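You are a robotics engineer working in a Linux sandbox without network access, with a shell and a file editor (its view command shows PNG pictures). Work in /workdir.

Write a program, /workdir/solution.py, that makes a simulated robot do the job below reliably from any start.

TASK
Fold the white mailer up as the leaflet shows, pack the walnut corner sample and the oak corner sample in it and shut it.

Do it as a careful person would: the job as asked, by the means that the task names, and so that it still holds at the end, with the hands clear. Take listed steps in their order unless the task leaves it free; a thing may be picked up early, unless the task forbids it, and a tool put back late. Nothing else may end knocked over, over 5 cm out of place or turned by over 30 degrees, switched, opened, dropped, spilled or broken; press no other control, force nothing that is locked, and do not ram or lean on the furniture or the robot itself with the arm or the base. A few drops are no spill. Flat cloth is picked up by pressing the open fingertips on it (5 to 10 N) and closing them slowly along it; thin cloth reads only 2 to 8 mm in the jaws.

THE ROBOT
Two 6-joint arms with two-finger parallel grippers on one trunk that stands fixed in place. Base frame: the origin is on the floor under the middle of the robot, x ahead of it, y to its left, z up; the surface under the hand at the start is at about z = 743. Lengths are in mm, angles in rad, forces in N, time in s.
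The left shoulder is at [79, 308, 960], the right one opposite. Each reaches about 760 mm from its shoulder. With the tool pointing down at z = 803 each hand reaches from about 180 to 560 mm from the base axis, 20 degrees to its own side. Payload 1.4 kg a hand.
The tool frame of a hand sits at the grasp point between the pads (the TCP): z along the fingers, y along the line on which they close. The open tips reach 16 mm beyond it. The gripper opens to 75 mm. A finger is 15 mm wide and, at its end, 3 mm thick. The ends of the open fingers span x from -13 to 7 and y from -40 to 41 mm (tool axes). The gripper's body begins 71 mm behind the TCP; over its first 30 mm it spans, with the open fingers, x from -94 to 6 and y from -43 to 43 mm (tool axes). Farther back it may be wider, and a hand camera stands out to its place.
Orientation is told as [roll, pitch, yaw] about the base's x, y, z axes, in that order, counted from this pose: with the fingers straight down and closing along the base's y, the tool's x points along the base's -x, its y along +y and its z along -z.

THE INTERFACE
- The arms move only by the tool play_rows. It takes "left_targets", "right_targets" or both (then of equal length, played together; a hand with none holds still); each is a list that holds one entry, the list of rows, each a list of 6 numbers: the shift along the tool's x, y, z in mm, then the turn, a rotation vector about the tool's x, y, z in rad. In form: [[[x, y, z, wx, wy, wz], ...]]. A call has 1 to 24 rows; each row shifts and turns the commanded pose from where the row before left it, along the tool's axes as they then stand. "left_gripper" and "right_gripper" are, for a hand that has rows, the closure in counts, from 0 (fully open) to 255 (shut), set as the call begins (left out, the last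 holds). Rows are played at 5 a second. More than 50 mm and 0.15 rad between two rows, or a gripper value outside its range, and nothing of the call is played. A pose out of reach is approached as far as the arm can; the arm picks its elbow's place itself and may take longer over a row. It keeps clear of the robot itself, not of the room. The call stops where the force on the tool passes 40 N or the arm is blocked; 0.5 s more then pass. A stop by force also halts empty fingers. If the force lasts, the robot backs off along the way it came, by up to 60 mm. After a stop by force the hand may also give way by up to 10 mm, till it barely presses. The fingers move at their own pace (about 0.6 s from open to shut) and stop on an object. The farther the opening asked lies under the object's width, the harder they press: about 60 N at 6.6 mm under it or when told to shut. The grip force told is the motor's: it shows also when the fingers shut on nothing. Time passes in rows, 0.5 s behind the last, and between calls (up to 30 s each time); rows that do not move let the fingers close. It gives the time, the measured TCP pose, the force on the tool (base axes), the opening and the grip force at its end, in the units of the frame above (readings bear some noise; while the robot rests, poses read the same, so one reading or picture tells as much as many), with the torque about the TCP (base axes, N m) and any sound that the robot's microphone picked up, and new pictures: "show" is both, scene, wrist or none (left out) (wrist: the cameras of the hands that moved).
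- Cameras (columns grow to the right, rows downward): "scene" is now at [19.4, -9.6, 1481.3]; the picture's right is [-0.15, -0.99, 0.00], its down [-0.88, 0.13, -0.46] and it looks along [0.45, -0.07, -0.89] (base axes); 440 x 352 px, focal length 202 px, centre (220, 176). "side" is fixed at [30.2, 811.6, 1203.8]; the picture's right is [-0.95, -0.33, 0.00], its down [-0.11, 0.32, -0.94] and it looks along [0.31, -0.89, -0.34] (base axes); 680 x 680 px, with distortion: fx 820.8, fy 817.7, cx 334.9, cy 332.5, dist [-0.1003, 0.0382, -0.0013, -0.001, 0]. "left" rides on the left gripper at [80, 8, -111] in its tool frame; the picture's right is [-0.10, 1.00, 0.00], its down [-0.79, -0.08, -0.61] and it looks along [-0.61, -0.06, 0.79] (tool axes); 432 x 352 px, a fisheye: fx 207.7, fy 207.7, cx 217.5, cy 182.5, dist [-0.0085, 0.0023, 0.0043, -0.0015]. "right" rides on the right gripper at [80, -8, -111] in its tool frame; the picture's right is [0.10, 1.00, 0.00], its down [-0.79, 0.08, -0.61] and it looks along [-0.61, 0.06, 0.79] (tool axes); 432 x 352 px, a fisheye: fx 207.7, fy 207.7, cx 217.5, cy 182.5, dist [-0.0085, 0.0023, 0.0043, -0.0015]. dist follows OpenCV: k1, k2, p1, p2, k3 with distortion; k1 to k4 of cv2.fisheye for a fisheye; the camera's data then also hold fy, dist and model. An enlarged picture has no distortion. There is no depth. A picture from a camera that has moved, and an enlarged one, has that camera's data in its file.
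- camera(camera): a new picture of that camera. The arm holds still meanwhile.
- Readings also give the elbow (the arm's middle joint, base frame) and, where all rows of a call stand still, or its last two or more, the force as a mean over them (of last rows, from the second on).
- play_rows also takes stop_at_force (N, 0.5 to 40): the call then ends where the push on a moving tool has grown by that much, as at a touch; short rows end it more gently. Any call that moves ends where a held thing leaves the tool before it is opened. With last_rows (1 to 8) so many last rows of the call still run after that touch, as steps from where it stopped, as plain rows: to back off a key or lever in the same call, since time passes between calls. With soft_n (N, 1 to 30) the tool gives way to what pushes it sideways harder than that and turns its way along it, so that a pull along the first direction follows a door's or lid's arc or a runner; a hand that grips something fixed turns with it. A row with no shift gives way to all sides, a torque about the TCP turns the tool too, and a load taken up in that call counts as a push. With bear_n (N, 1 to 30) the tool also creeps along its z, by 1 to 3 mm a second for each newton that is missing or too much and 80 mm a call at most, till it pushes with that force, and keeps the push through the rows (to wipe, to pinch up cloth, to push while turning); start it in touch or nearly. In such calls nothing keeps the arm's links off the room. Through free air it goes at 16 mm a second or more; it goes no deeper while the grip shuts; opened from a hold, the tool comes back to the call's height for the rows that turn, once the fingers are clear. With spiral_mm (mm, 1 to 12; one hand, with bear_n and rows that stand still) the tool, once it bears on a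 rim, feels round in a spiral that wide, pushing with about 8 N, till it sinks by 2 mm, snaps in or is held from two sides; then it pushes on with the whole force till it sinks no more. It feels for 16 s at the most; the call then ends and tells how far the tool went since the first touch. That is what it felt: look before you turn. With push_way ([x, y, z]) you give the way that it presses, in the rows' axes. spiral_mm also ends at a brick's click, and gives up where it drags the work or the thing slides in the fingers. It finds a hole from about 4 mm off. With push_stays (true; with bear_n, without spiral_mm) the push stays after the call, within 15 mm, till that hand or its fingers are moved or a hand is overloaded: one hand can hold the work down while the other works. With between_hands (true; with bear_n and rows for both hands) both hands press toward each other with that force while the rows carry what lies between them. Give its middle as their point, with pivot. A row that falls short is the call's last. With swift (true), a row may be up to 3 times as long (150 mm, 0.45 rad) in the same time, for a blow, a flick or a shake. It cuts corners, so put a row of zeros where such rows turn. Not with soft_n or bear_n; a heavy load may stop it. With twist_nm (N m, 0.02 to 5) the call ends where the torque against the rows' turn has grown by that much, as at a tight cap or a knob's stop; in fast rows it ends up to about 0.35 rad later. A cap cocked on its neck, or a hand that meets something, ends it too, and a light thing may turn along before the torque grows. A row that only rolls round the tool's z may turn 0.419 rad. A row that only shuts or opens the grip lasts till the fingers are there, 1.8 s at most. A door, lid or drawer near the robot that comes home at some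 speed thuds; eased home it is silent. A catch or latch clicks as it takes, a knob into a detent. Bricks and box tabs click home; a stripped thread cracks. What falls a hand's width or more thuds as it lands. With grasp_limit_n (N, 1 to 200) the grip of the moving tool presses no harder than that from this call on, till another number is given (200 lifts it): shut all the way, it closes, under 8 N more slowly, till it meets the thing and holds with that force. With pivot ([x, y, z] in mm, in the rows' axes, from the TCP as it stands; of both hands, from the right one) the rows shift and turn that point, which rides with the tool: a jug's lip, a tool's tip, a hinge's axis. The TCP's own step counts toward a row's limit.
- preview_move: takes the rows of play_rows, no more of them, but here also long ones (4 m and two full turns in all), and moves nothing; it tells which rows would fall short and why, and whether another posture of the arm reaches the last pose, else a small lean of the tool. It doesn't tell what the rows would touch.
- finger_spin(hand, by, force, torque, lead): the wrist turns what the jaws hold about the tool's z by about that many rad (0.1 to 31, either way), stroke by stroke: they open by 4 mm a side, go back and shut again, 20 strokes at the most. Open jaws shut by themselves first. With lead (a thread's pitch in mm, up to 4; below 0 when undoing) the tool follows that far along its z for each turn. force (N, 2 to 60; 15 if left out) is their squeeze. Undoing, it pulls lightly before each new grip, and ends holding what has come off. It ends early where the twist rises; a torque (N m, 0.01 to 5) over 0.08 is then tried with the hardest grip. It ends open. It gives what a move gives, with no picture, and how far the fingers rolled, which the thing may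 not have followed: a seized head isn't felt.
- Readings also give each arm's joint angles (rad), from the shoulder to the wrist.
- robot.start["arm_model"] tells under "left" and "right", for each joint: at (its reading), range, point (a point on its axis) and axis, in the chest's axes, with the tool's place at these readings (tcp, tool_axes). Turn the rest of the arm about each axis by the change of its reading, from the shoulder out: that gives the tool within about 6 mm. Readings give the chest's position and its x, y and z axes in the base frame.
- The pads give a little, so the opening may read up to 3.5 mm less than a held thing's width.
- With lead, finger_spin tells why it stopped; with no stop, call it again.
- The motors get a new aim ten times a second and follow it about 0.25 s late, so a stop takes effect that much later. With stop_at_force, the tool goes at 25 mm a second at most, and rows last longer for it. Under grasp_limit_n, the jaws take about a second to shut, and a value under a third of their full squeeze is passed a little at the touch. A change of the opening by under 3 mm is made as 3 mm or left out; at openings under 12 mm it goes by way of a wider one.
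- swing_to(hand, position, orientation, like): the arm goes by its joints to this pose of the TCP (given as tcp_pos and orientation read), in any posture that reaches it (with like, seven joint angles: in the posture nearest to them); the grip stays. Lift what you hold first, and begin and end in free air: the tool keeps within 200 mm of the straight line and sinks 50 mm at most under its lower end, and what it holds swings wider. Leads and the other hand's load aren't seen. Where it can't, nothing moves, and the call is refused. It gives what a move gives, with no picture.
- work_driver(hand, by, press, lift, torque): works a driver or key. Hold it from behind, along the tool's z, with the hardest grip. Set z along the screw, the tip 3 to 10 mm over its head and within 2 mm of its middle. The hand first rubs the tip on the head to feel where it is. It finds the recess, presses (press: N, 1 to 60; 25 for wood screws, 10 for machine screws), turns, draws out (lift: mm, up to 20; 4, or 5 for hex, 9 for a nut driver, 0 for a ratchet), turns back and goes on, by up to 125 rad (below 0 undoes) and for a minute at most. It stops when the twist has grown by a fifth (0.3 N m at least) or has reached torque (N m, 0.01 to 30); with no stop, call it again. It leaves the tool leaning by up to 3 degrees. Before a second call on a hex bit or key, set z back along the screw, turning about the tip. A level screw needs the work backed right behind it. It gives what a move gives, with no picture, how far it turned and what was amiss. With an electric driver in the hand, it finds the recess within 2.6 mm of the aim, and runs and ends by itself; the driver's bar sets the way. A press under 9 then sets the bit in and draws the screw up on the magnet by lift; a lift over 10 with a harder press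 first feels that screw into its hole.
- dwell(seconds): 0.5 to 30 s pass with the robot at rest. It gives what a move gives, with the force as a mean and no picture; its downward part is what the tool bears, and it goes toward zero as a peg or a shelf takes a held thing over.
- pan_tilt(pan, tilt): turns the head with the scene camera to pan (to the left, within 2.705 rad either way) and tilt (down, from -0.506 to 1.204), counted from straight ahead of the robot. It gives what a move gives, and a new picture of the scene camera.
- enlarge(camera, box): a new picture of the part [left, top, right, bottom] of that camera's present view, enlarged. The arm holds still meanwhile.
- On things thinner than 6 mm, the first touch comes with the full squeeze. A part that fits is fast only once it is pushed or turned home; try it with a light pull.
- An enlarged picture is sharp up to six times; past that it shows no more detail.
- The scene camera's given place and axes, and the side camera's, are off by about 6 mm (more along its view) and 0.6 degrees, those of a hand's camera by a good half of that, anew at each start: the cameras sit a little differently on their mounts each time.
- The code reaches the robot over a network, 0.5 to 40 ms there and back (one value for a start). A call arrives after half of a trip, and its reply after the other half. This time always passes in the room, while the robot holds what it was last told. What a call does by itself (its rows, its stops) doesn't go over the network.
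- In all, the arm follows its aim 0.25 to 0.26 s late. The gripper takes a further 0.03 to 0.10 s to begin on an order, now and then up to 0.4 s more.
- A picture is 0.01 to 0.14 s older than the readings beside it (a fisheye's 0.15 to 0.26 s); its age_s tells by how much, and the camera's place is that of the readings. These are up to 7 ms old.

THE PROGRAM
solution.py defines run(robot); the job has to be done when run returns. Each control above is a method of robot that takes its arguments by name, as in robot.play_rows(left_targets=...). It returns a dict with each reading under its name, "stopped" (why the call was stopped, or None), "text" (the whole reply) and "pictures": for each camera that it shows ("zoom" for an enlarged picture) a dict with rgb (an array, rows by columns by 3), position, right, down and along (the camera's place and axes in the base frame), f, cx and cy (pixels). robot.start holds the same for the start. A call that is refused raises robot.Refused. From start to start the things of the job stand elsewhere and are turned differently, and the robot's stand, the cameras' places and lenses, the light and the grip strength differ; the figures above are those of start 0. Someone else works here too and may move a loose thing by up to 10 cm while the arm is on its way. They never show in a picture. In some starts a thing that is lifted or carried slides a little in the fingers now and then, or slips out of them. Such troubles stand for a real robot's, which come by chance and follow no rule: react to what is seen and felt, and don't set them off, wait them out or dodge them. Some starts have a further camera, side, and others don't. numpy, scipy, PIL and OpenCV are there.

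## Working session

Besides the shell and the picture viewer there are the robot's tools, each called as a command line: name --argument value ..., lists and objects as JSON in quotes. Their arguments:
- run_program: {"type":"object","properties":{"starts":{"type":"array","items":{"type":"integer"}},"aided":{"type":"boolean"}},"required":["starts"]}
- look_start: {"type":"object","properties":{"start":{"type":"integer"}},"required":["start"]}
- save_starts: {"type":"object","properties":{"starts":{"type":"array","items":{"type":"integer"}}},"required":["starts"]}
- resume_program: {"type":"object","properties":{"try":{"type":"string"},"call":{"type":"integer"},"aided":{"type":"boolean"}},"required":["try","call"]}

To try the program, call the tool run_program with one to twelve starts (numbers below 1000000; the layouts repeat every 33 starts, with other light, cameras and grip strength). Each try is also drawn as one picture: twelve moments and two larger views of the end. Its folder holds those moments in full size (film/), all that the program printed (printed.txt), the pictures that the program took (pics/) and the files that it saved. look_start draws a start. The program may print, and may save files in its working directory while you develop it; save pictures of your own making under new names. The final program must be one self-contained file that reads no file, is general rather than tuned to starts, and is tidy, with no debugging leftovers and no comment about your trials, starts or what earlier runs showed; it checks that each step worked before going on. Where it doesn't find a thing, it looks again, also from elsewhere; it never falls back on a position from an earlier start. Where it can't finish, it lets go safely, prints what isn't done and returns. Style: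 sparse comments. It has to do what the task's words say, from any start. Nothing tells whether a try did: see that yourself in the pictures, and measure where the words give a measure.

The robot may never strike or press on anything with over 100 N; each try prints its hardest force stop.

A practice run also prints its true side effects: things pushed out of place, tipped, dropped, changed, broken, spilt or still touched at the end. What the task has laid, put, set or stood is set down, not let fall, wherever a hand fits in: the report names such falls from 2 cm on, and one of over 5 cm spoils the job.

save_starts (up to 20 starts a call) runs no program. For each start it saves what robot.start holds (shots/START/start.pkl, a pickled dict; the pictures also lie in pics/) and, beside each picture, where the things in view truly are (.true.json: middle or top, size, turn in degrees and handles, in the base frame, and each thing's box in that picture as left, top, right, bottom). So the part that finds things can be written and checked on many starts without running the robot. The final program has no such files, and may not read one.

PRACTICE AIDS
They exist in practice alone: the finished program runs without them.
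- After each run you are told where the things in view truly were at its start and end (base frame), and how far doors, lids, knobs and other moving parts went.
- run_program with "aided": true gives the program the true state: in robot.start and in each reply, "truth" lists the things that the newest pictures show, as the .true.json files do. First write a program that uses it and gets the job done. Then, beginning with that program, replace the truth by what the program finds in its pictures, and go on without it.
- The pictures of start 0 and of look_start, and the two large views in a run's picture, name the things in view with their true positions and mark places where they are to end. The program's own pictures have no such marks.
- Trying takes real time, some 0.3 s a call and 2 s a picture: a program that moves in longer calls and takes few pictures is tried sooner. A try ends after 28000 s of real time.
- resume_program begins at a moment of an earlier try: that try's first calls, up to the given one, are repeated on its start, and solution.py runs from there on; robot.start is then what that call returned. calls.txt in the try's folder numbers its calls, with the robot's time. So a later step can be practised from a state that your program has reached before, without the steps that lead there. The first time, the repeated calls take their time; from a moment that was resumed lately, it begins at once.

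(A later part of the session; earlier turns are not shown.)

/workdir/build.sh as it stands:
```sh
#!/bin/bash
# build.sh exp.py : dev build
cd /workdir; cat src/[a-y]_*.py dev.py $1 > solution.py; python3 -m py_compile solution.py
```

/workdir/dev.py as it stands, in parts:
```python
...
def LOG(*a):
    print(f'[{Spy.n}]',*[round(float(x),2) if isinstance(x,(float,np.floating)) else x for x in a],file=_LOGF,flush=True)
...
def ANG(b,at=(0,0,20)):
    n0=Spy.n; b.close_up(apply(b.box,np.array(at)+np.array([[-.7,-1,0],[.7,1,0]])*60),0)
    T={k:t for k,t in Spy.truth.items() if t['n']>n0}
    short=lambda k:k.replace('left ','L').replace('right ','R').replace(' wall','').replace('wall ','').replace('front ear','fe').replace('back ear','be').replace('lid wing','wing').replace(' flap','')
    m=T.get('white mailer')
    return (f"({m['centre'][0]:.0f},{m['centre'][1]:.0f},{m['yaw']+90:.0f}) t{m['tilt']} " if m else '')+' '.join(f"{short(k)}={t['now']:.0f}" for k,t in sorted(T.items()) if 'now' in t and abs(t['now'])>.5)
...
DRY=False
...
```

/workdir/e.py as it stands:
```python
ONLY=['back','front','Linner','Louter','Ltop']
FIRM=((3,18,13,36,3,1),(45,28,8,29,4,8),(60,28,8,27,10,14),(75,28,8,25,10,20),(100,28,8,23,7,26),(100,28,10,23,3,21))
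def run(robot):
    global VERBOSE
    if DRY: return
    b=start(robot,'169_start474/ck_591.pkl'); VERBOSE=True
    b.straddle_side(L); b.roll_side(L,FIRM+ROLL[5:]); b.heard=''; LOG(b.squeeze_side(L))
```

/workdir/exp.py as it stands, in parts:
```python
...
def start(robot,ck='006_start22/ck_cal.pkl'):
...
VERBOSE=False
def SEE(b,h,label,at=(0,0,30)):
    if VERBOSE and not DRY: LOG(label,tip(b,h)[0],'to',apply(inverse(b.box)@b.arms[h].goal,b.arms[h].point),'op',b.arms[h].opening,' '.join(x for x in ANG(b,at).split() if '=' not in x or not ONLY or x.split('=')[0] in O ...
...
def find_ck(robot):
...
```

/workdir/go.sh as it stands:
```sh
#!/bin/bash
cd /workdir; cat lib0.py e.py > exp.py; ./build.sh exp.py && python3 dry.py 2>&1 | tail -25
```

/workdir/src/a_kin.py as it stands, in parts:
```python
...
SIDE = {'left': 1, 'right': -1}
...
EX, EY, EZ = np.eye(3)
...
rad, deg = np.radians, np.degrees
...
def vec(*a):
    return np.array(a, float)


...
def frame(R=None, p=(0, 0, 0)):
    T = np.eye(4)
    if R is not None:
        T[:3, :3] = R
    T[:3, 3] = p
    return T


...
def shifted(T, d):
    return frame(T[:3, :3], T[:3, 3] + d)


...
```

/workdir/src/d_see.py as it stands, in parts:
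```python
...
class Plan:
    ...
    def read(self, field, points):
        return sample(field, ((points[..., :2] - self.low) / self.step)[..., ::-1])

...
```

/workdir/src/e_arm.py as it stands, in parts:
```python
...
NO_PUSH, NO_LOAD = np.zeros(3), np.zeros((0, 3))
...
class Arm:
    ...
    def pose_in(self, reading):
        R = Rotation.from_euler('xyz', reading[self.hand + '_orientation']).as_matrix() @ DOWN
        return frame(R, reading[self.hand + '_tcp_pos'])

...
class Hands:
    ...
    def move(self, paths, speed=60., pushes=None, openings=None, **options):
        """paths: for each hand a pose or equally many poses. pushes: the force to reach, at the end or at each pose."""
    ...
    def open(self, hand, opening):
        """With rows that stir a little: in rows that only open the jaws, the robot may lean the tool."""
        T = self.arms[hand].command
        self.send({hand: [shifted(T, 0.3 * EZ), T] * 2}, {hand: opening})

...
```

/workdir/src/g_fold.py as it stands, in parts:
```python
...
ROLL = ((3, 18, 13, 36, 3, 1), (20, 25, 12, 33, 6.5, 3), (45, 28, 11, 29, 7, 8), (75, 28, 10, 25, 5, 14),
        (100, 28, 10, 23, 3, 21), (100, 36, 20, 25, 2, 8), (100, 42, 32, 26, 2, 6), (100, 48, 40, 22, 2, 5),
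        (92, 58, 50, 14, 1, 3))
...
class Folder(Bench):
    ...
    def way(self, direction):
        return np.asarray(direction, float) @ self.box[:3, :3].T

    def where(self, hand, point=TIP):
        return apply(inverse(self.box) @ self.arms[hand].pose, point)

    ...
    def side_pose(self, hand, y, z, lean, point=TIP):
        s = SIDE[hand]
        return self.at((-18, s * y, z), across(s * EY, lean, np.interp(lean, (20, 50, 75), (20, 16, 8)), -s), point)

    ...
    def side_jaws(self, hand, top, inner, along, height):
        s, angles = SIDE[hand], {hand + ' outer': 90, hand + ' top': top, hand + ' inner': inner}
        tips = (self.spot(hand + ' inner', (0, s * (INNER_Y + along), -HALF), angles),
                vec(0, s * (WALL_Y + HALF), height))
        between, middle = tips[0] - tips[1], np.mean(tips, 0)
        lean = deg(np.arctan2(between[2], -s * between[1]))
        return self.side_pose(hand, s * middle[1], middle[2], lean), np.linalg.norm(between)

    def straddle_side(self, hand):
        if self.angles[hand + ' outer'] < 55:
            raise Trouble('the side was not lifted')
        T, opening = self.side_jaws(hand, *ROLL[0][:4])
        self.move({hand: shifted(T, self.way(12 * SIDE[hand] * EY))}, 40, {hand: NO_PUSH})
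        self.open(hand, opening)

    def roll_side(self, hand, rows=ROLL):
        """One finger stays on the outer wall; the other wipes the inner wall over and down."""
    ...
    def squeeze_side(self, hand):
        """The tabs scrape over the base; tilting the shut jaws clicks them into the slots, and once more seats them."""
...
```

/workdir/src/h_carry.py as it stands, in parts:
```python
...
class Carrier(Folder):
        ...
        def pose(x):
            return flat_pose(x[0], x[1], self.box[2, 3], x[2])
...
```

resume_program --try "169_start474" --call 591 --aided true

```text
start 474: the program ran to its end; ended at 1021 s after 41 calls; force stops 0; side effects: sample mailer left inner is still touched; sample mailer right front ear is still touched; sample mailer right back ear is still touched; picture: runs/170_start474/film.png
truly, at the start (base frame, mm): white mailer middle [361.0, -45.0, 745.0], turned -99.0 degrees; walnut corner sample middle [703.0, 227.0, 754.0], turned 133.0 degrees; white mailer inside top [365.0, -45.0, 747.0], turned -99.0 degrees; oak corner sample middle [362.0, -364.0, 754.0], turned -70.0 degrees; white mailer right wall top middle [333.0, -217.0, 745.0], turned to -0.0 degrees (shut 90.0, open 0.0); white mailer right outer wall middle [339.0, -183.0, 745.0], turned to 0.0 degrees (shut 90.0, open 0.0); white mailer right inner wall middle [328.0, -251.0, 745.0], turned to -0.0 degrees (shut 90.0, open 0.0); white mailer right front ear middle [244.0, -162.0, 745.0], turned to -0.0 degrees (shut 90.0, open 0.0); white mailer right back ear middle [435.0, -193.0, 745.0], turned to 0.0 degrees (shut 90.0, open 0.0); packing work board middle [459.0, -162.0, 739.0], turned -99.0 degrees; white mailer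 front wall middle [265.0, -29.0, 745.0], turned to 0.0 degrees (shut 90.0, open 0.0); white mailer back wall middle [458.0, -60.0, 745.0], turned to 0.0 degrees (shut 90.0, open 0.0); white mailer right lid wing middle [535.0, -195.0, 745.0], turned to 0.0 degrees (shut 90.0, open 0.0); white mailer lid middle [553.0, -76.0, 745.0], turned to -0.0 degrees (shut 90.0, open 0.0); white mailer left inner wall middle [395.0, 162.0, 745.0], turned to -0.0 degrees (shut 90.0, open 0.0); white mailer left outer wall middle [384.0, 94.0, 745.0], turned to 0.0 degrees (shut 90.0, open 0.0)
truly, at the end (base frame, mm): white mailer middle [363.0, -32.0, 745.0], turned -92.0 degrees; walnut corner sample middle [703.0, 227.0, 754.0], turned 133.0 degrees; white mailer inside top [367.0, -32.0, 747.0], turned -92.0 degrees; oak corner sample middle [386.0, -456.0, 754.0], turned -90.0 degrees; white mailer left front ear middle [330.0, 74.0, 775.0], turned to 89.6 degrees (shut 90.0, open 0.0); white mailer left outer wall middle [366.0, 76.0, 777.0], turned to 90.0 degrees (shut 90.0, open 0.0); white mailer left inner wall middle [365.0, 59.0, 784.0], turned to 111.4 degrees (shut 90.0, open 0.0); white mailer left wall top middle [365.0, 73.0, 811.0], turned to 46.3 degrees (shut 90.0, open 0.0); white mailer right back ear middle [404.0, -118.0, 775.0], turned to 134.0 degrees (shut 90.0, open 0.0); white mailer left back ear middle [401.0, 72.0, 775.0], turned to 89.6 degrees (shut 90.0, open 0.0); white mailer right front ear middle [322.0, -125.0, 775.0], turned to 111.6 degrees (shut 90.0, open 0.0); white mailer back wall middle [428.0, -34.0, 777.0], turned to 91.4 degrees (shut 90.0, open 0.0); white mailer front wall middle [297.0, -30.0, 777.0], turned to 91.4 degrees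 (shut 90.0, open 0.0); white mailer right outer wall middle [359.0, -172.0, 746.0], turned to 0.5 degrees (shut 90.0, open 0.0); white mailer lid middle [427.0, -34.0, 873.0], turned to -0.7 degrees (shut 90.0, open 0.0); white mailer right lid wing middle [423.0, -155.0, 875.0], turned to 1.2 degrees (shut 90.0, open 0.0)
truly, parts that move: white mailer right wall top turns from 90 (shut) to 0 (open) degrees: -0 at the start, -0 to 0.6 on the way, 0.6 at the end; white mailer right outer wall turns from 90 (shut) to 0 (open) degrees: 0 at the start, 0 to 1.7 on the way, 0.5 at the end; white mailer right inner wall turns from 90 (shut) to 0 (open) degrees: -0 at the start, -0 to 14.2 on the way, 14.2 at the end; white mailer right front ear turns from 90 (shut) to 0 (open) degrees: -0 at the start, -0 to 113.3 on the way, 111.6 at the end; white mailer right back ear turns from 90 (shut) to 0 (open) degrees: 0 at the start, 0 to 137.5 on the way, 134 at the end; white mailer front wall turns from 90 (shut) to 0 (open) degrees: 0 at the start, 0 to 91.4 on the way, 91.4 at the end; white mailer back wall turns from 90 (shut) to 0 (open) degrees: 0 at the start, 0 to 91.6 on the way, 91.4 at the end; white mailer right lid wing turns from 90 (shut) to 0 (open) degrees: 0 at the start, 0 to 1.2 on the way, 1.2 at the end
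```

```bash
cd /workdir && cut -c1-200 runs/170_start474/log.txt | head -70
```

```text
[595] [3, 18] [-21.5 107.5  56.2] to [-18.  107.1  59.3] op 46.2 (363,-29,-2) t0 back=92 front=89 Linner=78 Louter=88 Ltop=20
[597] [45, 28] [-17.5 103.2  44.6] to [-18.  103.   50.4] op 44.0 (363,-29,-2) t0 back=92 front=89 Linner=86 Louter=88 Ltop=26
[599] [60, 28] [-17.5 101.2  42.2] to [-18.  102.1  47.7] op 44.8 (363,-29,-2) t0 back=92 front=89 Linner=86 Louter=88 Ltop=31
[601] [75, 28] [-18.2 101.   39.6] to [-18.  101.6  44.8] op 43.7 (363,-29,-2) t0 back=92 front=89 Linner=88 Louter=88 Ltop=40
[603] [100, 28] [-20.5 103.3  37.2] to [-18.  102.   40.6] op 41.1 (363,-29,-2) t0 back=92 front=90 Linner=89 Louter=86 Ltop=53
[605] [100, 28] [-20.5 103.4  37.9] to [-18.  101.3  40. ] op 40.0 (363,-29,-2) t0 back=92 front=90 Linner=89 Louter=86 Ltop=53
[606] STOPPED stopped in row 6 (left hand): the held thing left the tool; the comman [-1.5, 1.7, 1.0] [0.1, -0.7, 1.5]
[608] [100, 36] [-16.7  99.9  37. ] to [-18.   98.2  36.8] op 32.9 (363,-29,-2) t0 back=92 front=90 Linner=100 Louter=86 Ltop=40
[609] STOPPED stopped in row 4 (left hand): the held thing left the tool; the comman [-0.7, -0.9, 0.2] [0.1, -0.5, 0.8]
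[611] [100, 42] [-30.6  96.8  23.7] to [-18.   95.2  31.9] op 31.1 (363,-29,-2) t0 back=92 front=90 Linner=118 Louter=88 Ltop=33
[613] [100, 48] [-29.8  94.8  18.2] to [-18.   94.4  25.5] op 31.1 (363,-29,-2) t0 back=92 front=90 Linner=120 Louter=89 Ltop=33
[615] [92, 58] [-27.8  92.6  11.8] to [-18.   92.5  17.2] op 35.1 (363,-29,-2) t0 back=92 front=90 Linner=118 Louter=89 Ltop=34
[618] squeezed [ 3. -6. -2.] [-22.8 105.1  12.5] lean -3 8.5 90.5 56.5 122.9 (363,-30,-2) t
[621] tilted [-8. 16. 16.] [-27.1 104.7  12.7] lean -10 12.6 90.5 59.5 120.0 (362,-31,-1) t
[624] open [ 3. -6. -2.] [-19.  100.5  21.4] lean 1 45.1 88.4 42.9 110.9 (362,-32,-1) t
[626] squeezed [-4.  5.  7.] [-18.  102.4  20.5] lean -2 8.5 90.5 55.8 123.5 (362,-32,-1) t
[629] tilted [-4. 13. 24.] [-19.3 105.3  18. ] lean -17 18.1 90.5 59.8 119.8 (363,-32,-2) t
[632] open [ 4. -5. -3.] [-19.4 102.9  19.2] lean -0 45.1 90.0 46.4 111.5 (363,-32,-2) t
[632] False
```

```bash
cd /workdir && cat > e_ridge.py <<'EOF'
ONLY=['Linner','Louter','Ltop','Rinner','Router','Rtop']
def tips(b,h,up,low,inward,down):
    s=SIDE[h]; d=vec(*up)-low; m=(vec(*up)+low)/2; lean=deg(np.arctan2(d[1],-d[0]))
    b.move({h:b.side_pose(h,m[0],m[1],lean)},35,{h:b.way((0,-s*inward,-down))},{h:np.linalg.norm(d)},grasp_limit_n=20)
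    SEE(b,h,f'{up} {low} lean{lean:.0f}',(0,100*s,50))
EOF
cat e_ridge.py > e.py; cat >> e.py <<'EOF'
def run(robot):
    global VERBOSE
    if DRY: return
    b=start(robot,'169_start474/ck_591.pkl'); VERBOSE=True
    b.straddle_side(L); b.roll_side(L,ROLL[:1])
    tips(b,L,(97,69),(109.7,34),2,2)
    tips(b,L,(97,66),(111,28),1,12)
    tips(b,L,(96,64),(116,18),2,18)
    tips(b,L,(95,60),(116,16),4,26)
    tips(b,L,(94,58),(115,16),4,30)
    b.roll_side(L,ROLL[4:]); b.heard=''; LOG(b.squeeze_side(L))
EOF
./go.sh | tail -1
```

```text
dry ok
```

resume_program --try "169_start474" --call 591 --aided true

```text
start 474: the program ran to its end; ended at 1022 s after 43 calls; force stops 0; side effects: sample mailer left inner is still touched; sample mailer right front ear is still touched; sample mailer right back ear is still touched; picture: runs/171_start474/film.png
truly, at the start (base frame, mm): white mailer middle [361.0, -45.0, 745.0], turned -99.0 degrees; walnut corner sample middle [703.0, 227.0, 754.0], turned 133.0 degrees; white mailer inside top [365.0, -45.0, 747.0], turned -99.0 degrees; oak corner sample middle [362.0, -364.0, 754.0], turned -70.0 degrees; white mailer right wall top middle [333.0, -217.0, 745.0], turned to -0.0 degrees (shut 90.0, open 0.0); white mailer right outer wall middle [339.0, -183.0, 745.0], turned to 0.0 degrees (shut 90.0, open 0.0); white mailer right inner wall middle [328.0, -251.0, 745.0], turned to -0.0 degrees (shut 90.0, open 0.0); white mailer right front ear middle [244.0, -162.0, 745.0], turned to -0.0 degrees (shut 90.0, open 0.0); white mailer right back ear middle [435.0, -193.0, 745.0], turned to 0.0 degrees (shut 90.0, open 0.0); packing work board middle [459.0, -162.0, 739.0], turned -99.0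 degrees; white mailer front wall middle [265.0, -29.0, 745.0], turned to 0.0 degrees (shut 90.0, open 0.0); white mailer back wall middle [458.0, -60.0, 745.0], turned to 0.0 degrees (shut 90.0, open 0.0); white mailer right lid wing middle [535.0, -195.0, 745.0], turned to 0.0 degrees (shut 90.0, open 0.0); white mailer lid middle [553.0, -76.0, 745.0], turned to -0.0 degrees (shut 90.0, open 0.0); white mailer left inner wall middle [395.0, 162.0, 745.0], turned to -0.0 degrees (shut 90.0, open 0.0); white mailer left outer wall middle [384.0, 94.0, 745.0], turned to 0.0 degrees (shut 90.0, open 0.0)
truly, at the end (base frame, mm): white mailer middle [363.0, -32.0, 745.0], turned -92.0 degrees; walnut corner sample middle [703.0, 227.0, 754.0], turned 133.0 degrees; white mailer inside top [367.0, -32.0, 747.0], turned -92.0 degrees; oak corner sample middle [386.0, -456.0, 754.0], turned -90.0 degrees; white mailer left outer wall middle [367.0, 76.0, 777.0], turned to 89.7 degrees (shut 90.0, open 0.0); white mailer left inner wall middle [366.0, 60.0, 784.0], turned to 111.9 degrees (shut 90.0, open 0.0); white mailer left wall top middle [367.0, 74.0, 811.0], turned to 45.7 degrees (shut 90.0, open 0.0); white mailer right back ear middle [405.0, -118.0, 775.0], turned to 134.0 degrees (shut 90.0, open 0.0); white mailer right front ear middle [323.0, -126.0, 775.0], turned to 109.1 degrees (shut 90.0, open 0.0); white mailer back wall middle [429.0, -34.0, 777.0], turned to 91.4 degrees (shut 90.0, open 0.0); white mailer front wall middle [297.0, -30.0, 777.0], turned to 90.9 degrees (shut 90.0, open 0.0); white mailer lid middle [428.0, -34.0, 873.0], turned to -1.0 degrees (shut 90.0, open 0.0); white mailer right outer wall middle [359.0, -172.0, 746.0],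 turned to 0.6 degrees (shut 90.0, open 0.0); white mailer right lid wing middle [423.0, -155.0, 875.0], turned to 1.2 degrees (shut 90.0, open 0.0); white mailer left lid wing middle [433.0, 86.0, 875.0], turned to -2.6 degrees (shut 90.0, open 0.0); white mailer right wall top middle [358.0, -207.0, 746.0], turned to 0.6 degrees (shut 90.0, open 0.0)
truly, parts that move: white mailer right wall top turns from 90 (shut) to 0 (open) degrees: -0 at the start, -0 to 0.6 on the way, 0.6 at the end; white mailer right outer wall turns from 90 (shut) to 0 (open) degrees: 0 at the start, 0 to 1.8 on the way, 0.6 at the end; white mailer right inner wall turns from 90 (shut) to 0 (open) degrees: -0 at the start, -0 to -0 on the way, -0 at the end; white mailer right front ear turns from 90 (shut) to 0 (open) degrees: -0 at the start, -0 to 110.9 on the way, 109.1 at the end; white mailer right back ear turns from 90 (shut) to 0 (open) degrees: 0 at the start, 0 to 136.7 on the way, 134 at the end; white mailer front wall turns from 90 (shut) to 0 (open) degrees: 0 at the start, 0 to 90.9 on the way, 90.9 at the end; white mailer back wall turns from 90 (shut) to 0 (open) degrees: 0 at the start, 0 to 91.6 on the way, 91.4 at the end; white mailer right lid wing turns from 90 (shut) to 0 (open) degrees: 0 at the start, 0 to 1.2 on the way, 1.2 at the end
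```

```bash
cd /workdir && cut -c1-200 runs/171_start474/log.txt | head -70
```

```text
[595] [3, 18] [-21.3 107.5  56.6] to [-18.  107.1  59.3] op 46.2 (363,-29,-2) t0 Linner=78 Louter=89 Ltop=20
[597] (97, 69) (109.7, 34) lean70 [-16.7 103.2  51.6] to [-18.  103.4  51.5] op 38.9 (363,-29,-2) t0 Linner=78 Louter=88 Ltop=20
[599] (97, 66) (111, 28) lean70 [-16.7 103.5  42.8] to [-18. 104.  47.] op 40.7 (363,-29,-2) t0 Linner=89 Louter=87 Ltop=34
[601] (96, 64) (116, 18) lean67 [-17.  107.4  35.9] to [-18. 106.  41.] op 52.2 (363,-29,-2) t0 Linner=89 Louter=86 Ltop=39
[603] (95, 60) (116, 16) lean64 [-19.3 108.2  33.1] to [-18.  105.5  38. ] op 50.7 (363,-29,-2) t0 Linner=89 Louter=85 Ltop=49
[605] (94, 58) (115, 16) lean63 [-19.3 107.4  32.1] to [-18.  104.5  37. ] op 48.8 (363,-29,-2) t0 Linner=87 Louter=85 Ltop=50
[607] [100, 28] [-17.5 103.   38.2] to [-18.  101.3  40. ] op 40.0 (363,-29,-2) t0 Linner=86 Louter=86 Ltop=54
[608] STOPPED stopped in row 6 (left hand): the held thing left the tool; the comman [-0.2, 1.1, 1.2] [-0.2, -0.5, 0.8]
[610] [100, 36] [-15.8  99.9  36.5] to [-18.   98.2  36.8] op 33.3 (363,-29,-2) t0 Linner=99 Louter=86 Ltop=41
[611] STOPPED stopped in row 4 (left hand): the held thing left the tool; the comman [-0.5, -0.8, 0.0] [-0.1, -1.3, 1.1]
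[613] [100, 42] [-22.6  95.8  27.5] to [-18.   95.2  31.9] op 30.3 (363,-29,-2) t0 Linner=116 Louter=88 Ltop=34
[615] [100, 48] [-24.8  94.7  19.3] to [-18.   94.4  25.5] op 30.3 (363,-29,-2) t0 Linner=120 Louter=89 Ltop=34
[617] [92, 58] [-26.2  92.2  12.3] to [-18.   92.5  17.2] op 35.5 (363,-29,-2) t0 Linner=117 Louter=89 Ltop=35
[620] squeezed [ 3. -6. -2.] [-23.  105.3  13.9] lean -4 8.5 90.5 56.3 123.1 (363,-30,-2) t
[623] tilted [-8. 15. 16.] [-25.9 105.3  12.6] lean -10 12.6 90.5 59.5 120.1 (363,-31,-2) t
[626] open [ 4. -6. -2.] [-18.2  99.8  20.7] lean 1 45.1 88.3 42.7 110.5 (363,-31,-2) t
[628] squeezed [-5.  5.  6.] [-17.6 102.8  19.7] lean -3 8.5 90.5 56.1 123.3 (363,-32,-2) t
[631] tilted [-3. 11. 23.] [-19.1 106.   17. ] lean -17 18.5 90.4 59.8 119.8 (363,-32,-2) t
[634] open [ 3. -4. -1.] [-18.8 103.4  20. ] lean 0 45.5 89.7 45.7 112.0 (363,-32,-2) t
[634] False
```

```bash
cd /workdir && sed -i "s/lean{lean:.0f}'/lean{lean:.0f} F{b.arms[h].force.round()}'/" e_ridge.py; cat e_ridge.py > e.py; cat >> e.py <<'EOF'
def run(robot):
    global VERBOSE
    if DRY: return
    b=start(robot,'169_start474/ck_591.pkl'); VERBOSE=True
    b.straddle_side(L); b.roll_side(L,ROLL[:1])
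    tips(b,L,(99,70),(109.7,34),2,2)
    tips(b,L,(99,67),(110,24),2,14)
    tips(b,L,(98,65),(114,14),7,22)
    tips(b,L,(96,62),(114,12),10,28)
    tips(b,L,(94,59),(113,12),13,30)
    tips(b,L,(92,56),(112,12),13,30)
    b.roll_side(L,ROLL[4:]); b.heard=''; LOG(b.squeeze_side(L))
EOF
./go.sh | tail -1
```

```text
dry ok
```

resume_program --try "169_start474" --call 591 --aided true

```text
start 474: the program ran to its end; ended at 1021 s after 44 calls; force stops 0; side effects: sample mailer left inner is still touched; sample mailer right front ear is still touched; sample mailer right back ear is still touched; picture: runs/172_start474/film.png
truly, at the start (base frame, mm): white mailer middle [361.0, -45.0, 745.0], turned -99.0 degrees; walnut corner sample middle [703.0, 227.0, 754.0], turned 133.0 degrees; white mailer inside top [365.0, -45.0, 747.0], turned -99.0 degrees; oak corner sample middle [362.0, -364.0, 754.0], turned -70.0 degrees; white mailer right wall top middle [333.0, -217.0, 745.0], turned to -0.0 degrees (shut 90.0, open 0.0); white mailer right outer wall middle [339.0, -183.0, 745.0], turned to 0.0 degrees (shut 90.0, open 0.0); white mailer right inner wall middle [328.0, -251.0, 745.0], turned to -0.0 degrees (shut 90.0, open 0.0); white mailer right front ear middle [244.0, -162.0, 745.0], turned to -0.0 degrees (shut 90.0, open 0.0); white mailer right back ear middle [435.0, -193.0, 745.0], turned to 0.0 degrees (shut 90.0, open 0.0); packing work board middle [459.0, -162.0, 739.0], turned -99.0 degrees; white mailer front wall middle [265.0, -29.0, 745.0], turned to 0.0 degrees (shut 90.0, open 0.0); white mailer back wall middle [458.0, -60.0, 745.0], turned to 0.0 degrees (shut 90.0, open 0.0); white mailer right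 lid wing middle [535.0, -195.0, 745.0], turned to 0.0 degrees (shut 90.0, open 0.0); white mailer lid middle [553.0, -76.0, 745.0], turned to -0.0 degrees (shut 90.0, open 0.0); white mailer left inner wall middle [395.0, 162.0, 745.0], turned to -0.0 degrees (shut 90.0, open 0.0); white mailer left outer wall middle [384.0, 94.0, 745.0], turned to 0.0 degrees (shut 90.0, open 0.0)
truly, at the end (base frame, mm): white mailer middle [363.0, -32.0, 745.0], turned -92.0 degrees; walnut corner sample middle [703.0, 227.0, 754.0], turned 133.0 degrees; white mailer inside top [367.0, -32.0, 747.0], turned -92.0 degrees; oak corner sample middle [386.0, -456.0, 754.0], turned -90.0 degrees; white mailer left outer wall middle [366.0, 76.0, 777.0], turned to 89.8 degrees (shut 90.0, open 0.0); white mailer left inner wall middle [366.0, 59.0, 785.0], turned to 109.8 degrees (shut 90.0, open 0.0); white mailer left wall top middle [366.0, 74.0, 811.0], turned to 46.3 degrees (shut 90.0, open 0.0); white mailer right back ear middle [405.0, -117.0, 775.0], turned to 135.3 degrees (shut 90.0, open 0.0); white mailer right front ear middle [322.0, -126.0, 775.0], turned to 110.1 degrees (shut 90.0, open 0.0); white mailer back wall middle [429.0, -34.0, 777.0], turned to 91.4 degrees (shut 90.0, open 0.0); white mailer front wall middle [297.0, -30.0, 777.0], turned to 91.1 degrees (shut 90.0, open 0.0); white mailer lid middle [427.0, -34.0, 873.0], turned to -0.9 degrees (shut 90.0, open 0.0); white mailer right outer wall middle [359.0, -172.0, 746.0], turned to 0.6 degrees (shut 90.0, open 0.0); white mailer right lid wing middle [423.0, -155.0, 875.0], turned to 1.2 degrees (shut 90.0, open 0.0); white mailer left lid wing middle [432.0, 86.0, 875.0], turned to -2.5 degrees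 (shut 90.0, open 0.0); white mailer right wall top middle [358.0, -207.0, 746.0], turned to 0.6 degrees (shut 90.0, open 0.0)
truly, parts that move: white mailer right wall top turns from 90 (shut) to 0 (open) degrees: -0 at the start, -0 to 0.6 on the way, 0.6 at the end; white mailer right outer wall turns from 90 (shut) to 0 (open) degrees: 0 at the start, 0 to 1.7 on the way, 0.6 at the end; white mailer right inner wall turns from 90 (shut) to 0 (open) degrees: -0 at the start, -0 to -0 on the way, -0 at the end; white mailer right front ear turns from 90 (shut) to 0 (open) degrees: -0 at the start, -0 to 111.8 on the way, 110.1 at the end; white mailer right back ear turns from 90 (shut) to 0 (open) degrees: 0 at the start, 0 to 137.6 on the way, 135.3 at the end; white mailer front wall turns from 90 (shut) to 0 (open) degrees: 0 at the start, 0 to 91.1 on the way, 91.1 at the end; white mailer back wall turns from 90 (shut) to 0 (open) degrees: 0 at the start, 0 to 91.9 on the way, 91.4 at the end; white mailer right lid wing turns from 90 (shut) to 0 (open) degrees: 0 at the start, 0 to 1.2 on the way, 1.2 at the end
```

```bash
cd /workdir && cut -c1-200 runs/172_start474/log.txt | head -70
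```

```text
[595] [3, 18] [-21.5 107.5  56.2] to [-18.  107.1  59.3] op 46.2 (363,-29,-2) t0 Linner=78 Louter=88 Ltop=20
[597] (99, 70) (109.7, 34) lean73 F[-1.  0. -4.] [-17.1 104.8  51.8] to [-18.  104.4  52. ] op 38.5 (363,-29,-2) t0 Linner=78 Louter=88 Ltop=20
[599] (99, 67) (110, 24) lean76 F[-0.  2. 16.] [-16.1 106.2  41.7] to [-18.  104.5  45.5] op 45.9 (363,-29,-2) t0 Linner=86 Louter=86 Ltop=34
[601] (98, 65) (114, 14) lean73 F[ 3.  3. 13.] [-16.  105.9  31.4] to [-18.  106.   39.5] op 55.1 (363,-29,-2) t0 Linner=89 Louter=77 Ltop=32
[603] (96, 62) (114, 12) lean70 F[ 4.  3. 17.] [-19.3 104.4  28.2] to [-18. 105.  37.] op 55.5 (363,-29,-2) t0 Linner=95 Louter=78 Ltop=28
[605] (94, 59) (113, 12) lean68 F[ 6.  6. 19.] [-20.3 101.1  27.9] to [-18.  103.5  35.5] op 52.5 (363,-29,-2) t0 Linner=99 Louter=79 Ltop=24
[607] (92, 56) (112, 12) lean66 F[ 1.  8. 20.] [-20.2 100.9  28.3] to [-18. 102.  34.] op 50.3 (363,-29,-2) t0 Linner=104 Louter=80 Ltop=20
[609] [100, 28] [-18.9 101.9  31.5] to [-18.  101.3  40. ] op 46.6 (363,-29,-2) t0 Linner=108 Louter=81 Ltop=16
[611] [100, 36] [-17.3 101.2  42.1] to [-18.   98.2  36.8] op 35.1 (363,-29,-2) t0 Linner=113 Louter=82 Ltop=12
[612] STOPPED stopped in row 6 (left hand): the held thing left the tool; the comman [1.0, -1.3, -0.3] [-1.0, 0.1, 1.3]
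[614] [100, 42] [-21.9  95.5  29.7] to [-18.   95.2  31.9] op 31.4 (363,-29,-2) t0 Linner=118 Louter=88 Ltop=28
[616] [100, 48] [-23.7  94.1  20.8] to [-18.   94.4  25.5] op 31.4 (363,-29,-2) t0 Linner=122 Louter=89 Ltop=29
[618] [92, 58] [-26.2  94.   11.2] to [-18.   92.5  17.2] op 34.8 (363,-29,-2) t0 Linner=123 Louter=89 Ltop=31
[621] squeezed [ 3. -5. -1.] [-22.9 104.8  12.9] lean -3 8.5 90.5 56.5 122.9 (363,-30,-2) t
[624] tilted [-7. 16. 16.] [-27.  104.3  12.6] lean -10 12.6 90.5 59.5 120.0 (362,-31,-1) t
[627] open [ 3. -7. -2.] [-18.6  99.1  21.3] lean 1 44.8 88.3 42.3 110.6 (363,-32,-2) t
[629] squeezed [-6.  4.  6.] [-18.7 102.8  19. ] lean -2 8.5 90.5 56.3 123.1 (363,-32,-2) t
[632] tilted [-4. 14. 23.] [-19.9 105.7  16.6] lean -16 18.1 90.5 61.2 118.5 (363,-32,-2) t
[635] open [ 3. -7. -2.] [-19.3 101.4  19.8] lean 1 45.5 89.8 46.4 109.9 (363,-32,-2) t
[635] False
```

```bash
cd /workdir && cat > e.py <<'EOF'
def run(robot):
    if DRY: return
    b=start(robot,'168_start474/ck_433.pkl')
    r=b.robot.dwell(seconds=.5)
    for h,a in b.arms.items(): a.command=a.pose_in(r); a.read(r)
    LOG(ANG(b,(0,100,50))); Z=b.box[:3,:3].T@b.arms[L].pose[:3,2]
    LOG(b.where(L),b.arms[L].opening,b.arms[L].force,deg(np.arctan2(-Z[1],-Z[2])),b.box[:3,3],b.where(R))
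EOF
./go.sh | tail -1; sed -n '426,440p' runs/167_start474/calls.txt | tr '\n' ';'
```

```text
dry ok
426 714.7 s enlarge;427 717.6 s play_rows;428 719.1 s play_rows;429 720.2 s play_rows;430 721.4 s play_rows;431 722.5 s play_rows;432 723.7 s play_rows;433 724.9 s play_rows;434 727.0 s play_rows;435 728.6 s play_rows;436 730.2 s play_rows;437 732.8 s play_rows;438 734.2 s play_rows;439 735.3 s play_rows;440 739.0 s play_rows;
```

resume_program --try "167_start474" --call 432 --aided true

```text
start 474: the program ran to its end; ended at 725 s after 2 calls; force stops 0; side effects: sample mailer left inner is still touched; sample mailer right front ear is still touched; sample mailer right back ear is still touched; picture: runs/173_start474/film.png
truly, at the start (base frame, mm): white mailer middle [361.0, -45.0, 745.0], turned -99.0 degrees; walnut corner sample middle [703.0, 227.0, 754.0], turned 133.0 degrees; white mailer inside top [365.0, -45.0, 747.0], turned -99.0 degrees; oak corner sample middle [362.0, -364.0, 754.0], turned -70.0 degrees; white mailer right wall top middle [333.0, -217.0, 745.0], turned to -0.0 degrees (shut 90.0, open 0.0); white mailer right outer wall middle [339.0, -183.0, 745.0], turned to 0.0 degrees (shut 90.0, open 0.0); white mailer right inner wall middle [328.0, -251.0, 745.0], turned to -0.0 degrees (shut 90.0, open 0.0); white mailer right front ear middle [244.0, -162.0, 745.0], turned to -0.0 degrees (shut 90.0, open 0.0); white mailer right back ear middle [435.0, -193.0, 745.0], turned to 0.0 degrees (shut 90.0, open 0.0); packing work board middle [459.0, -162.0, 739.0], turned -99.0 degrees; white mailer front wall middle [265.0, -29.0, 745.0], turned to 0.0 degrees (shut 90.0, open 0.0); white mailer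 back wall middle [458.0, -60.0, 745.0], turned to 0.0 degrees (shut 90.0, open 0.0); white mailer right lid wing middle [535.0, -195.0, 745.0], turned to 0.0 degrees (shut 90.0, open 0.0); white mailer lid middle [553.0, -76.0, 745.0], turned to -0.0 degrees (shut 90.0, open 0.0); white mailer left inner wall middle [395.0, 162.0, 745.0], turned to -0.0 degrees (shut 90.0, open 0.0); white mailer left outer wall middle [384.0, 94.0, 745.0], turned to 0.0 degrees (shut 90.0, open 0.0)
truly, at the end (base frame, mm): white mailer middle [369.0, -6.0, 745.0], turned -91.0 degrees; walnut corner sample middle [703.0, 227.0, 754.0], turned 133.0 degrees; white mailer inside top [373.0, -6.0, 747.0], turned -91.0 degrees; oak corner sample middle [386.0, -456.0, 754.0], turned -90.0 degrees; white mailer left front ear middle [334.0, 99.0, 775.0], turned to 90.0 degrees (shut 90.0, open 0.0); white mailer left wall top middle [370.0, 100.0, 812.0], turned to 17.6 degrees (shut 90.0, open 0.0); white mailer left outer wall middle [370.0, 102.0, 777.0], turned to 90.4 degrees (shut 90.0, open 0.0); white mailer left inner wall middle [370.0, 72.0, 801.0], turned to 98.3 degrees (shut 90.0, open 0.0); white mailer right back ear middle [410.0, -94.0, 775.0], turned to 125.5 degrees (shut 90.0, open 0.0); white mailer right front ear middle [328.0, -96.0, 775.0], turned to 119.3 degrees (shut 90.0, open 0.0); white mailer left back ear middle [406.0, 98.0, 775.0], turned to 90.0 degrees (shut 90.0, open 0.0); white mailer back wall middle [435.0, -7.0, 777.0], turned to 91.4 degrees (shut 90.0, open 0.0); white mailer front wall middle [303.0, -6.0, 777.0], turned to 90.9 degrees (shut 90.0, open 0.0); white mailer right outer wall middle [368.0, -146.0, 746.0], turned to 0.6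 degrees (shut 90.0, open 0.0); white mailer lid middle [433.0, -7.0, 873.0], turned to -0.4 degrees (shut 90.0, open 0.0); white mailer right lid wing middle [432.0, -128.0, 875.0], turned to 0.0 degrees (shut 90.0, open 0.0)
truly, parts that move: white mailer right wall top turns from 90 (shut) to 0 (open) degrees: -0 at the start, -0 to 6.6 on the way, 0.6 at the end; white mailer right outer wall turns from 90 (shut) to 0 (open) degrees: 0 at the start, -0.1 to 0.9 on the way, 0.6 at the end; white mailer right inner wall turns from 90 (shut) to 0 (open) degrees: -0 at the start, -0.1 to 40 on the way, 14.2 at the end; white mailer right front ear turns from 90 (shut) to 0 (open) degrees: -0 at the start, -5.8 to 119.3 on the way, 119.3 at the end; white mailer right back ear turns from 90 (shut) to 0 (open) degrees: 0 at the start, -9.3 to 137.8 on the way, 125.5 at the end; white mailer front wall turns from 90 (shut) to 0 (open) degrees: 0 at the start, 0 to 137.6 on the way, 90.9 at the end; white mailer back wall turns from 90 (shut) to 0 (open) degrees: 0 at the start, 0 to 91.4 on the way, 91.4 at the end; white mailer right lid wing turns from 90 (shut) to 0 (open) degrees: 0 at the start, 0 to 0 on the way, 0 at the end
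```

```bash
cd /workdir && cut -c1-250 runs/173_start474/log.txt | head
```

```text
[435] (369,-6,-1) t0 back=91 front=91 Lbe=90 Lfe=90 Linner=98 Louter=90 Ltop=18 Rbe=126 Rfe=119 Router=1
[435] [-19.4  96.2  39.7] 44.8 [4.7 0.2 5.1] 62.94 [366.4  -4.5 756.6] [  2.  -53.8  50.7]
```

```bash
cd /workdir && cat > e_sens.py <<'EOF'
ONLY=['Linner','Louter','Ltop','Rinner','Router','Rtop']
def run(robot):
    global VERBOSE
    if DRY: return
    todo=open('/workdir/queue.txt').read().strip().split('\n'); open('/workdir/queue.txt','w').write('\n'.join(todo[1:]))
    h,dy,dz,rows=eval(todo[0]); LOG(todo[0])
    b=start(robot,find_ck(robot)); VERBOSE=False
    b.box=b.box@frame(np.eye(3),(0,dy*SIDE[h],dz))
    rows=rows or ROLL
    T,op=b.side_jaws(h,*rows[0][:4]); b.move({h:shifted(T,b.way(12*SIDE[h]*EY))},40,{h:NO_PUSH}); b.open(h,op)
    b.roll_side(h,rows[:1]); VERBOSE=True
    b.roll_side(h,rows[1:5])
EOF
cp e_sens.py e.py; ./go.sh | tail -1; printf 'L,0,3,0\nL,0,-4,0\nL,0,-7,0\nL,0,-10,0\n' > queue.txt
```

```text
dry ok
```

resume_program --try "168_start474" --call 433 --aided true

```text
start 474: the program ran to its end; ended at 726 s after 11 calls; force stops 0; side effects: sample mailer left side is still touched; sample mailer left roll is still touched; sample mailer left inner is still touched; sample mailer right front ear is still touched; sample mailer right back ear is still touched; picture: runs/174_start474/film.png
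truly, at the start (base frame, mm): white mailer middle [361.0, -45.0, 745.0], turned -99.0 degrees; walnut corner sample middle [703.0, 227.0, 754.0], turned 133.0 degrees; white mailer inside top [365.0, -45.0, 747.0], turned -99.0 degrees; oak corner sample middle [362.0, -364.0, 754.0], turned -70.0 degrees; white mailer right wall top middle [333.0, -217.0, 745.0], turned to -0.0 degrees (shut 90.0, open 0.0); white mailer right outer wall middle [339.0, -183.0, 745.0], turned to 0.0 degrees (shut 90.0, open 0.0); white mailer right inner wall middle [328.0, -251.0, 745.0], turned to -0.0 degrees (shut 90.0, open 0.0); white mailer right front ear middle [244.0, -162.0, 745.0], turned to -0.0 degrees (shut 90.0, open 0.0); white mailer right back ear middle [435.0, -193.0, 745.0], turned to 0.0 degrees (shut 90.0, open 0.0); packing work board middle [459.0, -162.0, 739.0], turned -99.0 degrees; white mailer front wall middle [265.0, -29.0, 745.0], turned to 0.0 degrees (shut 90.0, open 0.0); white mailer back wall middle [458.0, -60.0, 745.0], turned to 0.0 degrees (shut 90.0, open 0.0); white mailer right lid wing middle [535.0, -195.0, 745.0], turned to 0.0 degrees (shut 90.0, open 0.0); white mailer lid middle [553.0, -76.0, 745.0], turned to -0.0 degrees (shut 90.0, open 0.0); white mailer left inner wall middle [395.0, 162.0, 745.0], turned to -0.0 degrees (shut 90.0, open 0.0); white mailer left outer wall middle [384.0, 94.0, 745.0], turned to 0.0 degrees (shut 90.0, open 0.0)
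truly, at the end (base frame, mm): white mailer middle [366.0, -2.0, 745.0], turned -90.0 degrees; walnut corner sample middle [703.0, 227.0, 754.0], turned 133.0 degrees; white mailer inside top [370.0, -2.0, 747.0], turned -90.0 degrees; oak corner sample middle [386.0, -456.0, 754.0], turned -91.0 degrees; white mailer left front ear middle [330.0, 103.0, 776.0], turned to 89.5 degrees (shut 90.0, open 0.0); white mailer left outer wall middle [366.0, 107.0, 777.0], turned to 88.6 degrees (shut 90.0, open 0.0); white mailer left wall top middle [366.0, 104.0, 808.0], turned to 97.8 degrees (shut 90.0, open 0.0); white mailer left inner wall middle [366.0, 74.0, 792.0], turned to 22.8 degrees (shut 90.0, open 0.0); white mailer right back ear middle [407.0, -91.0, 775.0], turned to 121.7 degrees (shut 90.0, open 0.0); white mailer left back ear middle [402.0, 103.0, 775.0], turned to 89.5 degrees (shut 90.0, open 0.0); white mailer right front ear middle [326.0, -94.0, 776.0], turned to 114.8 degrees (shut 90.0, open 0.0); white mailer back wall middle [432.0, -2.0, 777.0], turned to 90.5 degrees (shut 90.0, open 0.0); white mailer front wall middle [299.0, -2.0, 777.0], turned to 89.9 degrees (shut 90.0, open 0.0); white mailer right outer wall middle [366.0, -142.0, 746.0], turned to 0.7 degrees (shut 90.0, open 0.0); white mailer lid middle [432.0, -2.0, 873.0], turned to -0.4 degrees (shut 90.0, open 0.0); white mailer right lid wing middle [432.0, -123.0, 875.0], turned to 0.0 degrees (shut 90.0, open 0.0)
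truly, parts that move: white mailer right wall top turns from 90 (shut) to 0 (open) degrees: -0 at the start, -0.4 to 0.9 on the way, 0.8 at the end; white mailer right outer wall turns from 90 (shut) to 0 (open) degrees: 0 at the start, 0 to 1.4 on the way, 0.7 at the end; white mailer right inner wall turns from 90 (shut) to 0 (open) degrees: -0 at the start, -0.1 to 44 on the way, 17.3 at the end; white mailer right front ear turns from 90 (shut) to 0 (open) degrees: -0 at the start, -6.3 to 116.1 on the way, 114.8 at the end; white mailer right back ear turns from 90 (shut) to 0 (open) degrees: 0 at the start, -7.9 to 136.1 on the way, 121.7 at the end; white mailer front wall turns from 90 (shut) to 0 (open) degrees: 0 at the start, 0 to 137.8 on the way, 89.9 at the end; white mailer back wall turns from 90 (shut) to 0 (open) degrees: 0 at the start, -0.1 to 90.5 on the way, 90.5 at the end; white mailer right lid wing turns from 90 (shut) to 0 (open) degrees: 0 at the start, 0 to 0 on the way, 0 at the end
```

resume_program --try "168_start474" --call 433 --aided true

```text
start 474: the program ran to its end; ended at 726 s after 11 calls; force stops 0; side effects: sample mailer left side is still touched; sample mailer left roll is still touched; sample mailer left inner is still touched; sample mailer right front ear is still touched; sample mailer right back ear is still touched; picture: runs/175_start474/film.png
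truly, at the start (base frame, mm): white mailer middle [361.0, -45.0, 745.0], turned -99.0 degrees; walnut corner sample middle [703.0, 227.0, 754.0], turned 133.0 degrees; white mailer inside top [365.0, -45.0, 747.0], turned -99.0 degrees; oak corner sample middle [362.0, -364.0, 754.0], turned -70.0 degrees; white mailer right wall top middle [333.0, -217.0, 745.0], turned to -0.0 degrees (shut 90.0, open 0.0); white mailer right outer wall middle [339.0, -183.0, 745.0], turned to 0.0 degrees (shut 90.0, open 0.0); white mailer right inner wall middle [328.0, -251.0, 745.0], turned to -0.0 degrees (shut 90.0, open 0.0); white mailer right front ear middle [244.0, -162.0, 745.0], turned to -0.0 degrees (shut 90.0, open 0.0); white mailer right back ear middle [435.0, -193.0, 745.0], turned to 0.0 degrees (shut 90.0, open 0.0); packing work board middle [459.0, -162.0, 739.0], turned -99.0 degrees; white mailer front wall middle [265.0, -29.0, 745.0], turned to 0.0 degrees (shut 90.0, open 0.0); white mailer back wall middle [458.0, -60.0, 745.0], turned to 0.0 degrees (shut 90.0, open 0.0); white mailer right lid wing middle [535.0, -195.0, 745.0], turned to 0.0 degrees (shut 90.0, open 0.0); white mailer lid middle [553.0, -76.0, 745.0], turned to -0.0 degrees (shut 90.0, open 0.0); white mailer left inner wall middle [395.0, 162.0, 745.0], turned to -0.0 degrees (shut 90.0, open 0.0); white mailer left outer wall middle [384.0, 94.0, 745.0], turned to 0.0 degrees (shut 90.0, open 0.0)
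truly, at the end (base frame, mm): white mailer middle [366.0, -2.0, 745.0], turned -90.0 degrees; walnut corner sample middle [703.0, 227.0, 754.0], turned 133.0 degrees; white mailer inside top [370.0, -2.0, 747.0], turned -90.0 degrees; oak corner sample middle [386.0, -456.0, 754.0], turned -91.0 degrees; white mailer left outer wall middle [366.0, 107.0, 777.0], turned to 89.2 degrees (shut 90.0, open 0.0); white mailer left wall top middle [366.0, 103.0, 808.0], turned to 98.0 degrees (shut 90.0, open 0.0); white mailer left inner wall middle [366.0, 73.0, 793.0], turned to 21.0 degrees (shut 90.0, open 0.0); white mailer right back ear middle [407.0, -91.0, 775.0], turned to 122.1 degrees (shut 90.0, open 0.0); white mailer right front ear middle [326.0, -94.0, 775.0], turned to 115.3 degrees (shut 90.0, open 0.0); white mailer back wall middle [432.0, -2.0, 777.0], turned to 90.7 degrees (shut 90.0, open 0.0); white mailer front wall middle [300.0, -2.0, 777.0], turned to 90.1 degrees (shut 90.0, open 0.0); white mailer right outer wall middle [366.0, -142.0, 746.0], turned to 0.8 degrees (shut 90.0, open 0.0); white mailer lid middle [431.0, -2.0, 873.0], turned to -0.4 degrees (shut 90.0, open 0.0); white mailer right lid wing middle [431.0, -123.0, 875.0], turned to 0.0 degrees (shut 90.0, open 0.0); white mailer left lid wing middle [432.0, 118.0, 875.0], turned to -1.6 degrees (shut 90.0, open 0.0); packing work board middle [459.0, -162.0, 739.0], turned -99.0 degrees
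truly, parts that move: white mailer right wall top turns from 90 (shut) to 0 (open) degrees: -0 at the start, -0 to -0 on the way, -0 at the end; white mailer right outer wall turns from 90 (shut) to 0 (open) degrees: 0 at the start, 0 to 0.8 on the way, 0.8 at the end; white mailer right inner wall turns from 90 (shut) to 0 (open) degrees: -0 at the start, -0 to -0 on the way, -0 at the end; white mailer right front ear turns from 90 (shut) to 0 (open) degrees: -0 at the start, -0 to 115.3 on the way, 115.3 at the end; white mailer right back ear turns from 90 (shut) to 0 (open) degrees: 0 at the start, 0 to 122.1 on the way, 122.1 at the end; white mailer front wall turns from 90 (shut) to 0 (open) degrees: 0 at the start, 0 to 90.1 on the way, 90.1 at the end; white mailer back wall turns from 90 (shut) to 0 (open) degrees: 0 at the start, 0 to 90.7 on the way, 90.7 at the end; white mailer right lid wing turns from 90 (shut) to 0 (open) degrees: 0 at the start, 0 to 0 on the way, 0 at the end
```

resume_program --try "168_start474" --call 433 --aided true

```text
start 474: the program ran to its end; ended at 726 s after 11 calls; force stops 0; side effects: sample mailer left side is still touched; sample mailer left roll is still touched; sample mailer left inner is still touched; sample mailer right front ear is still touched; sample mailer right back ear is still touched; picture: runs/176_start474/film.png
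truly, at the start (base frame, mm): white mailer middle [361.0, -45.0, 745.0], turned -99.0 degrees; walnut corner sample middle [703.0, 227.0, 754.0], turned 133.0 degrees; white mailer inside top [365.0, -45.0, 747.0], turned -99.0 degrees; oak corner sample middle [362.0, -364.0, 754.0], turned -70.0 degrees; white mailer right wall top middle [333.0, -217.0, 745.0], turned to -0.0 degrees (shut 90.0, open 0.0); white mailer right outer wall middle [339.0, -183.0, 745.0], turned to 0.0 degrees (shut 90.0, open 0.0); white mailer right inner wall middle [328.0, -251.0, 745.0], turned to -0.0 degrees (shut 90.0, open 0.0); white mailer right front ear middle [244.0, -162.0, 745.0], turned to -0.0 degrees (shut 90.0, open 0.0); white mailer right back ear middle [435.0, -193.0, 745.0], turned to 0.0 degrees (shut 90.0, open 0.0); packing work board middle [459.0, -162.0, 739.0], turned -99.0 degrees; white mailer front wall middle [265.0, -29.0, 745.0], turned to 0.0 degrees (shut 90.0, open 0.0); white mailer back wall middle [458.0, -60.0, 745.0], turned to 0.0 degrees (shut 90.0, open 0.0); white mailer right lid wing middle [535.0, -195.0, 745.0], turned to 0.0 degrees (shut 90.0, open 0.0); white mailer lid middle [553.0, -76.0, 745.0], turned to -0.0 degrees (shut 90.0, open 0.0); white mailer left inner wall middle [395.0, 162.0, 745.0], turned to -0.0 degrees (shut 90.0, open 0.0); white mailer left outer wall middle [384.0, 94.0, 745.0], turned to 0.0 degrees (shut 90.0, open 0.0)
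truly, at the end (base frame, mm): white mailer middle [366.0, -2.0, 745.0], turned -90.0 degrees; walnut corner sample middle [703.0, 227.0, 754.0], turned 133.0 degrees; white mailer inside top [370.0, -2.0, 747.0], turned -90.0 degrees; oak corner sample middle [386.0, -456.0, 754.0], turned -91.0 degrees; white mailer left outer wall middle [366.0, 106.0, 777.0], turned to 89.6 degrees (shut 90.0, open 0.0); white mailer left wall top middle [366.0, 103.0, 808.0], turned to 98.2 degrees (shut 90.0, open 0.0); white mailer left inner wall middle [366.0, 72.0, 793.0], turned to 20.3 degrees (shut 90.0, open 0.0); white mailer right back ear middle [407.0, -91.0, 775.0], turned to 122.6 degrees (shut 90.0, open 0.0); white mailer right front ear middle [326.0, -94.0, 775.0], turned to 115.6 degrees (shut 90.0, open 0.0); white mailer back wall middle [432.0, -2.0, 777.0], turned to 90.8 degrees (shut 90.0, open 0.0); white mailer front wall middle [300.0, -2.0, 777.0], turned to 90.3 degrees (shut 90.0, open 0.0); white mailer right outer wall middle [366.0, -142.0, 746.0], turned to 0.8 degrees (shut 90.0, open 0.0); white mailer lid middle [431.0, -2.0, 873.0], turned to -0.4 degrees (shut 90.0, open 0.0); white mailer right lid wing middle [431.0, -123.0, 875.0], turned to 0.0 degrees (shut 90.0, open 0.0); white mailer left lid wing middle [432.0, 118.0, 875.0], turned to -1.6 degrees (shut 90.0, open 0.0); packing work board middle [459.0, -162.0, 739.0], turned -99.0 degrees
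truly, parts that move: white mailer right wall top turns from 90 (shut) to 0 (open) degrees: -0 at the start, -0 to -0 on the way, -0 at the end; white mailer right outer wall turns from 90 (shut) to 0 (open) degrees: 0 at the start, 0 to 0.8 on the way, 0.8 at the end; white mailer right inner wall turns from 90 (shut) to 0 (open) degrees: -0 at the start, -0 to -0 on the way, -0 at the end; white mailer right front ear turns from 90 (shut) to 0 (open) degrees: -0 at the start, -0 to 115.6 on the way, 115.6 at the end; white mailer right back ear turns from 90 (shut) to 0 (open) degrees: 0 at the start, 0 to 122.6 on the way, 122.6 at the end; white mailer front wall turns from 90 (shut) to 0 (open) degrees: 0 at the start, 0 to 90.3 on the way, 90.3 at the end; white mailer back wall turns from 90 (shut) to 0 (open) degrees: 0 at the start, 0 to 90.8 on the way, 90.8 at the end; white mailer right lid wing turns from 90 (shut) to 0 (open) degrees: 0 at the start, 0 to 0 on the way, 0 at the end
```

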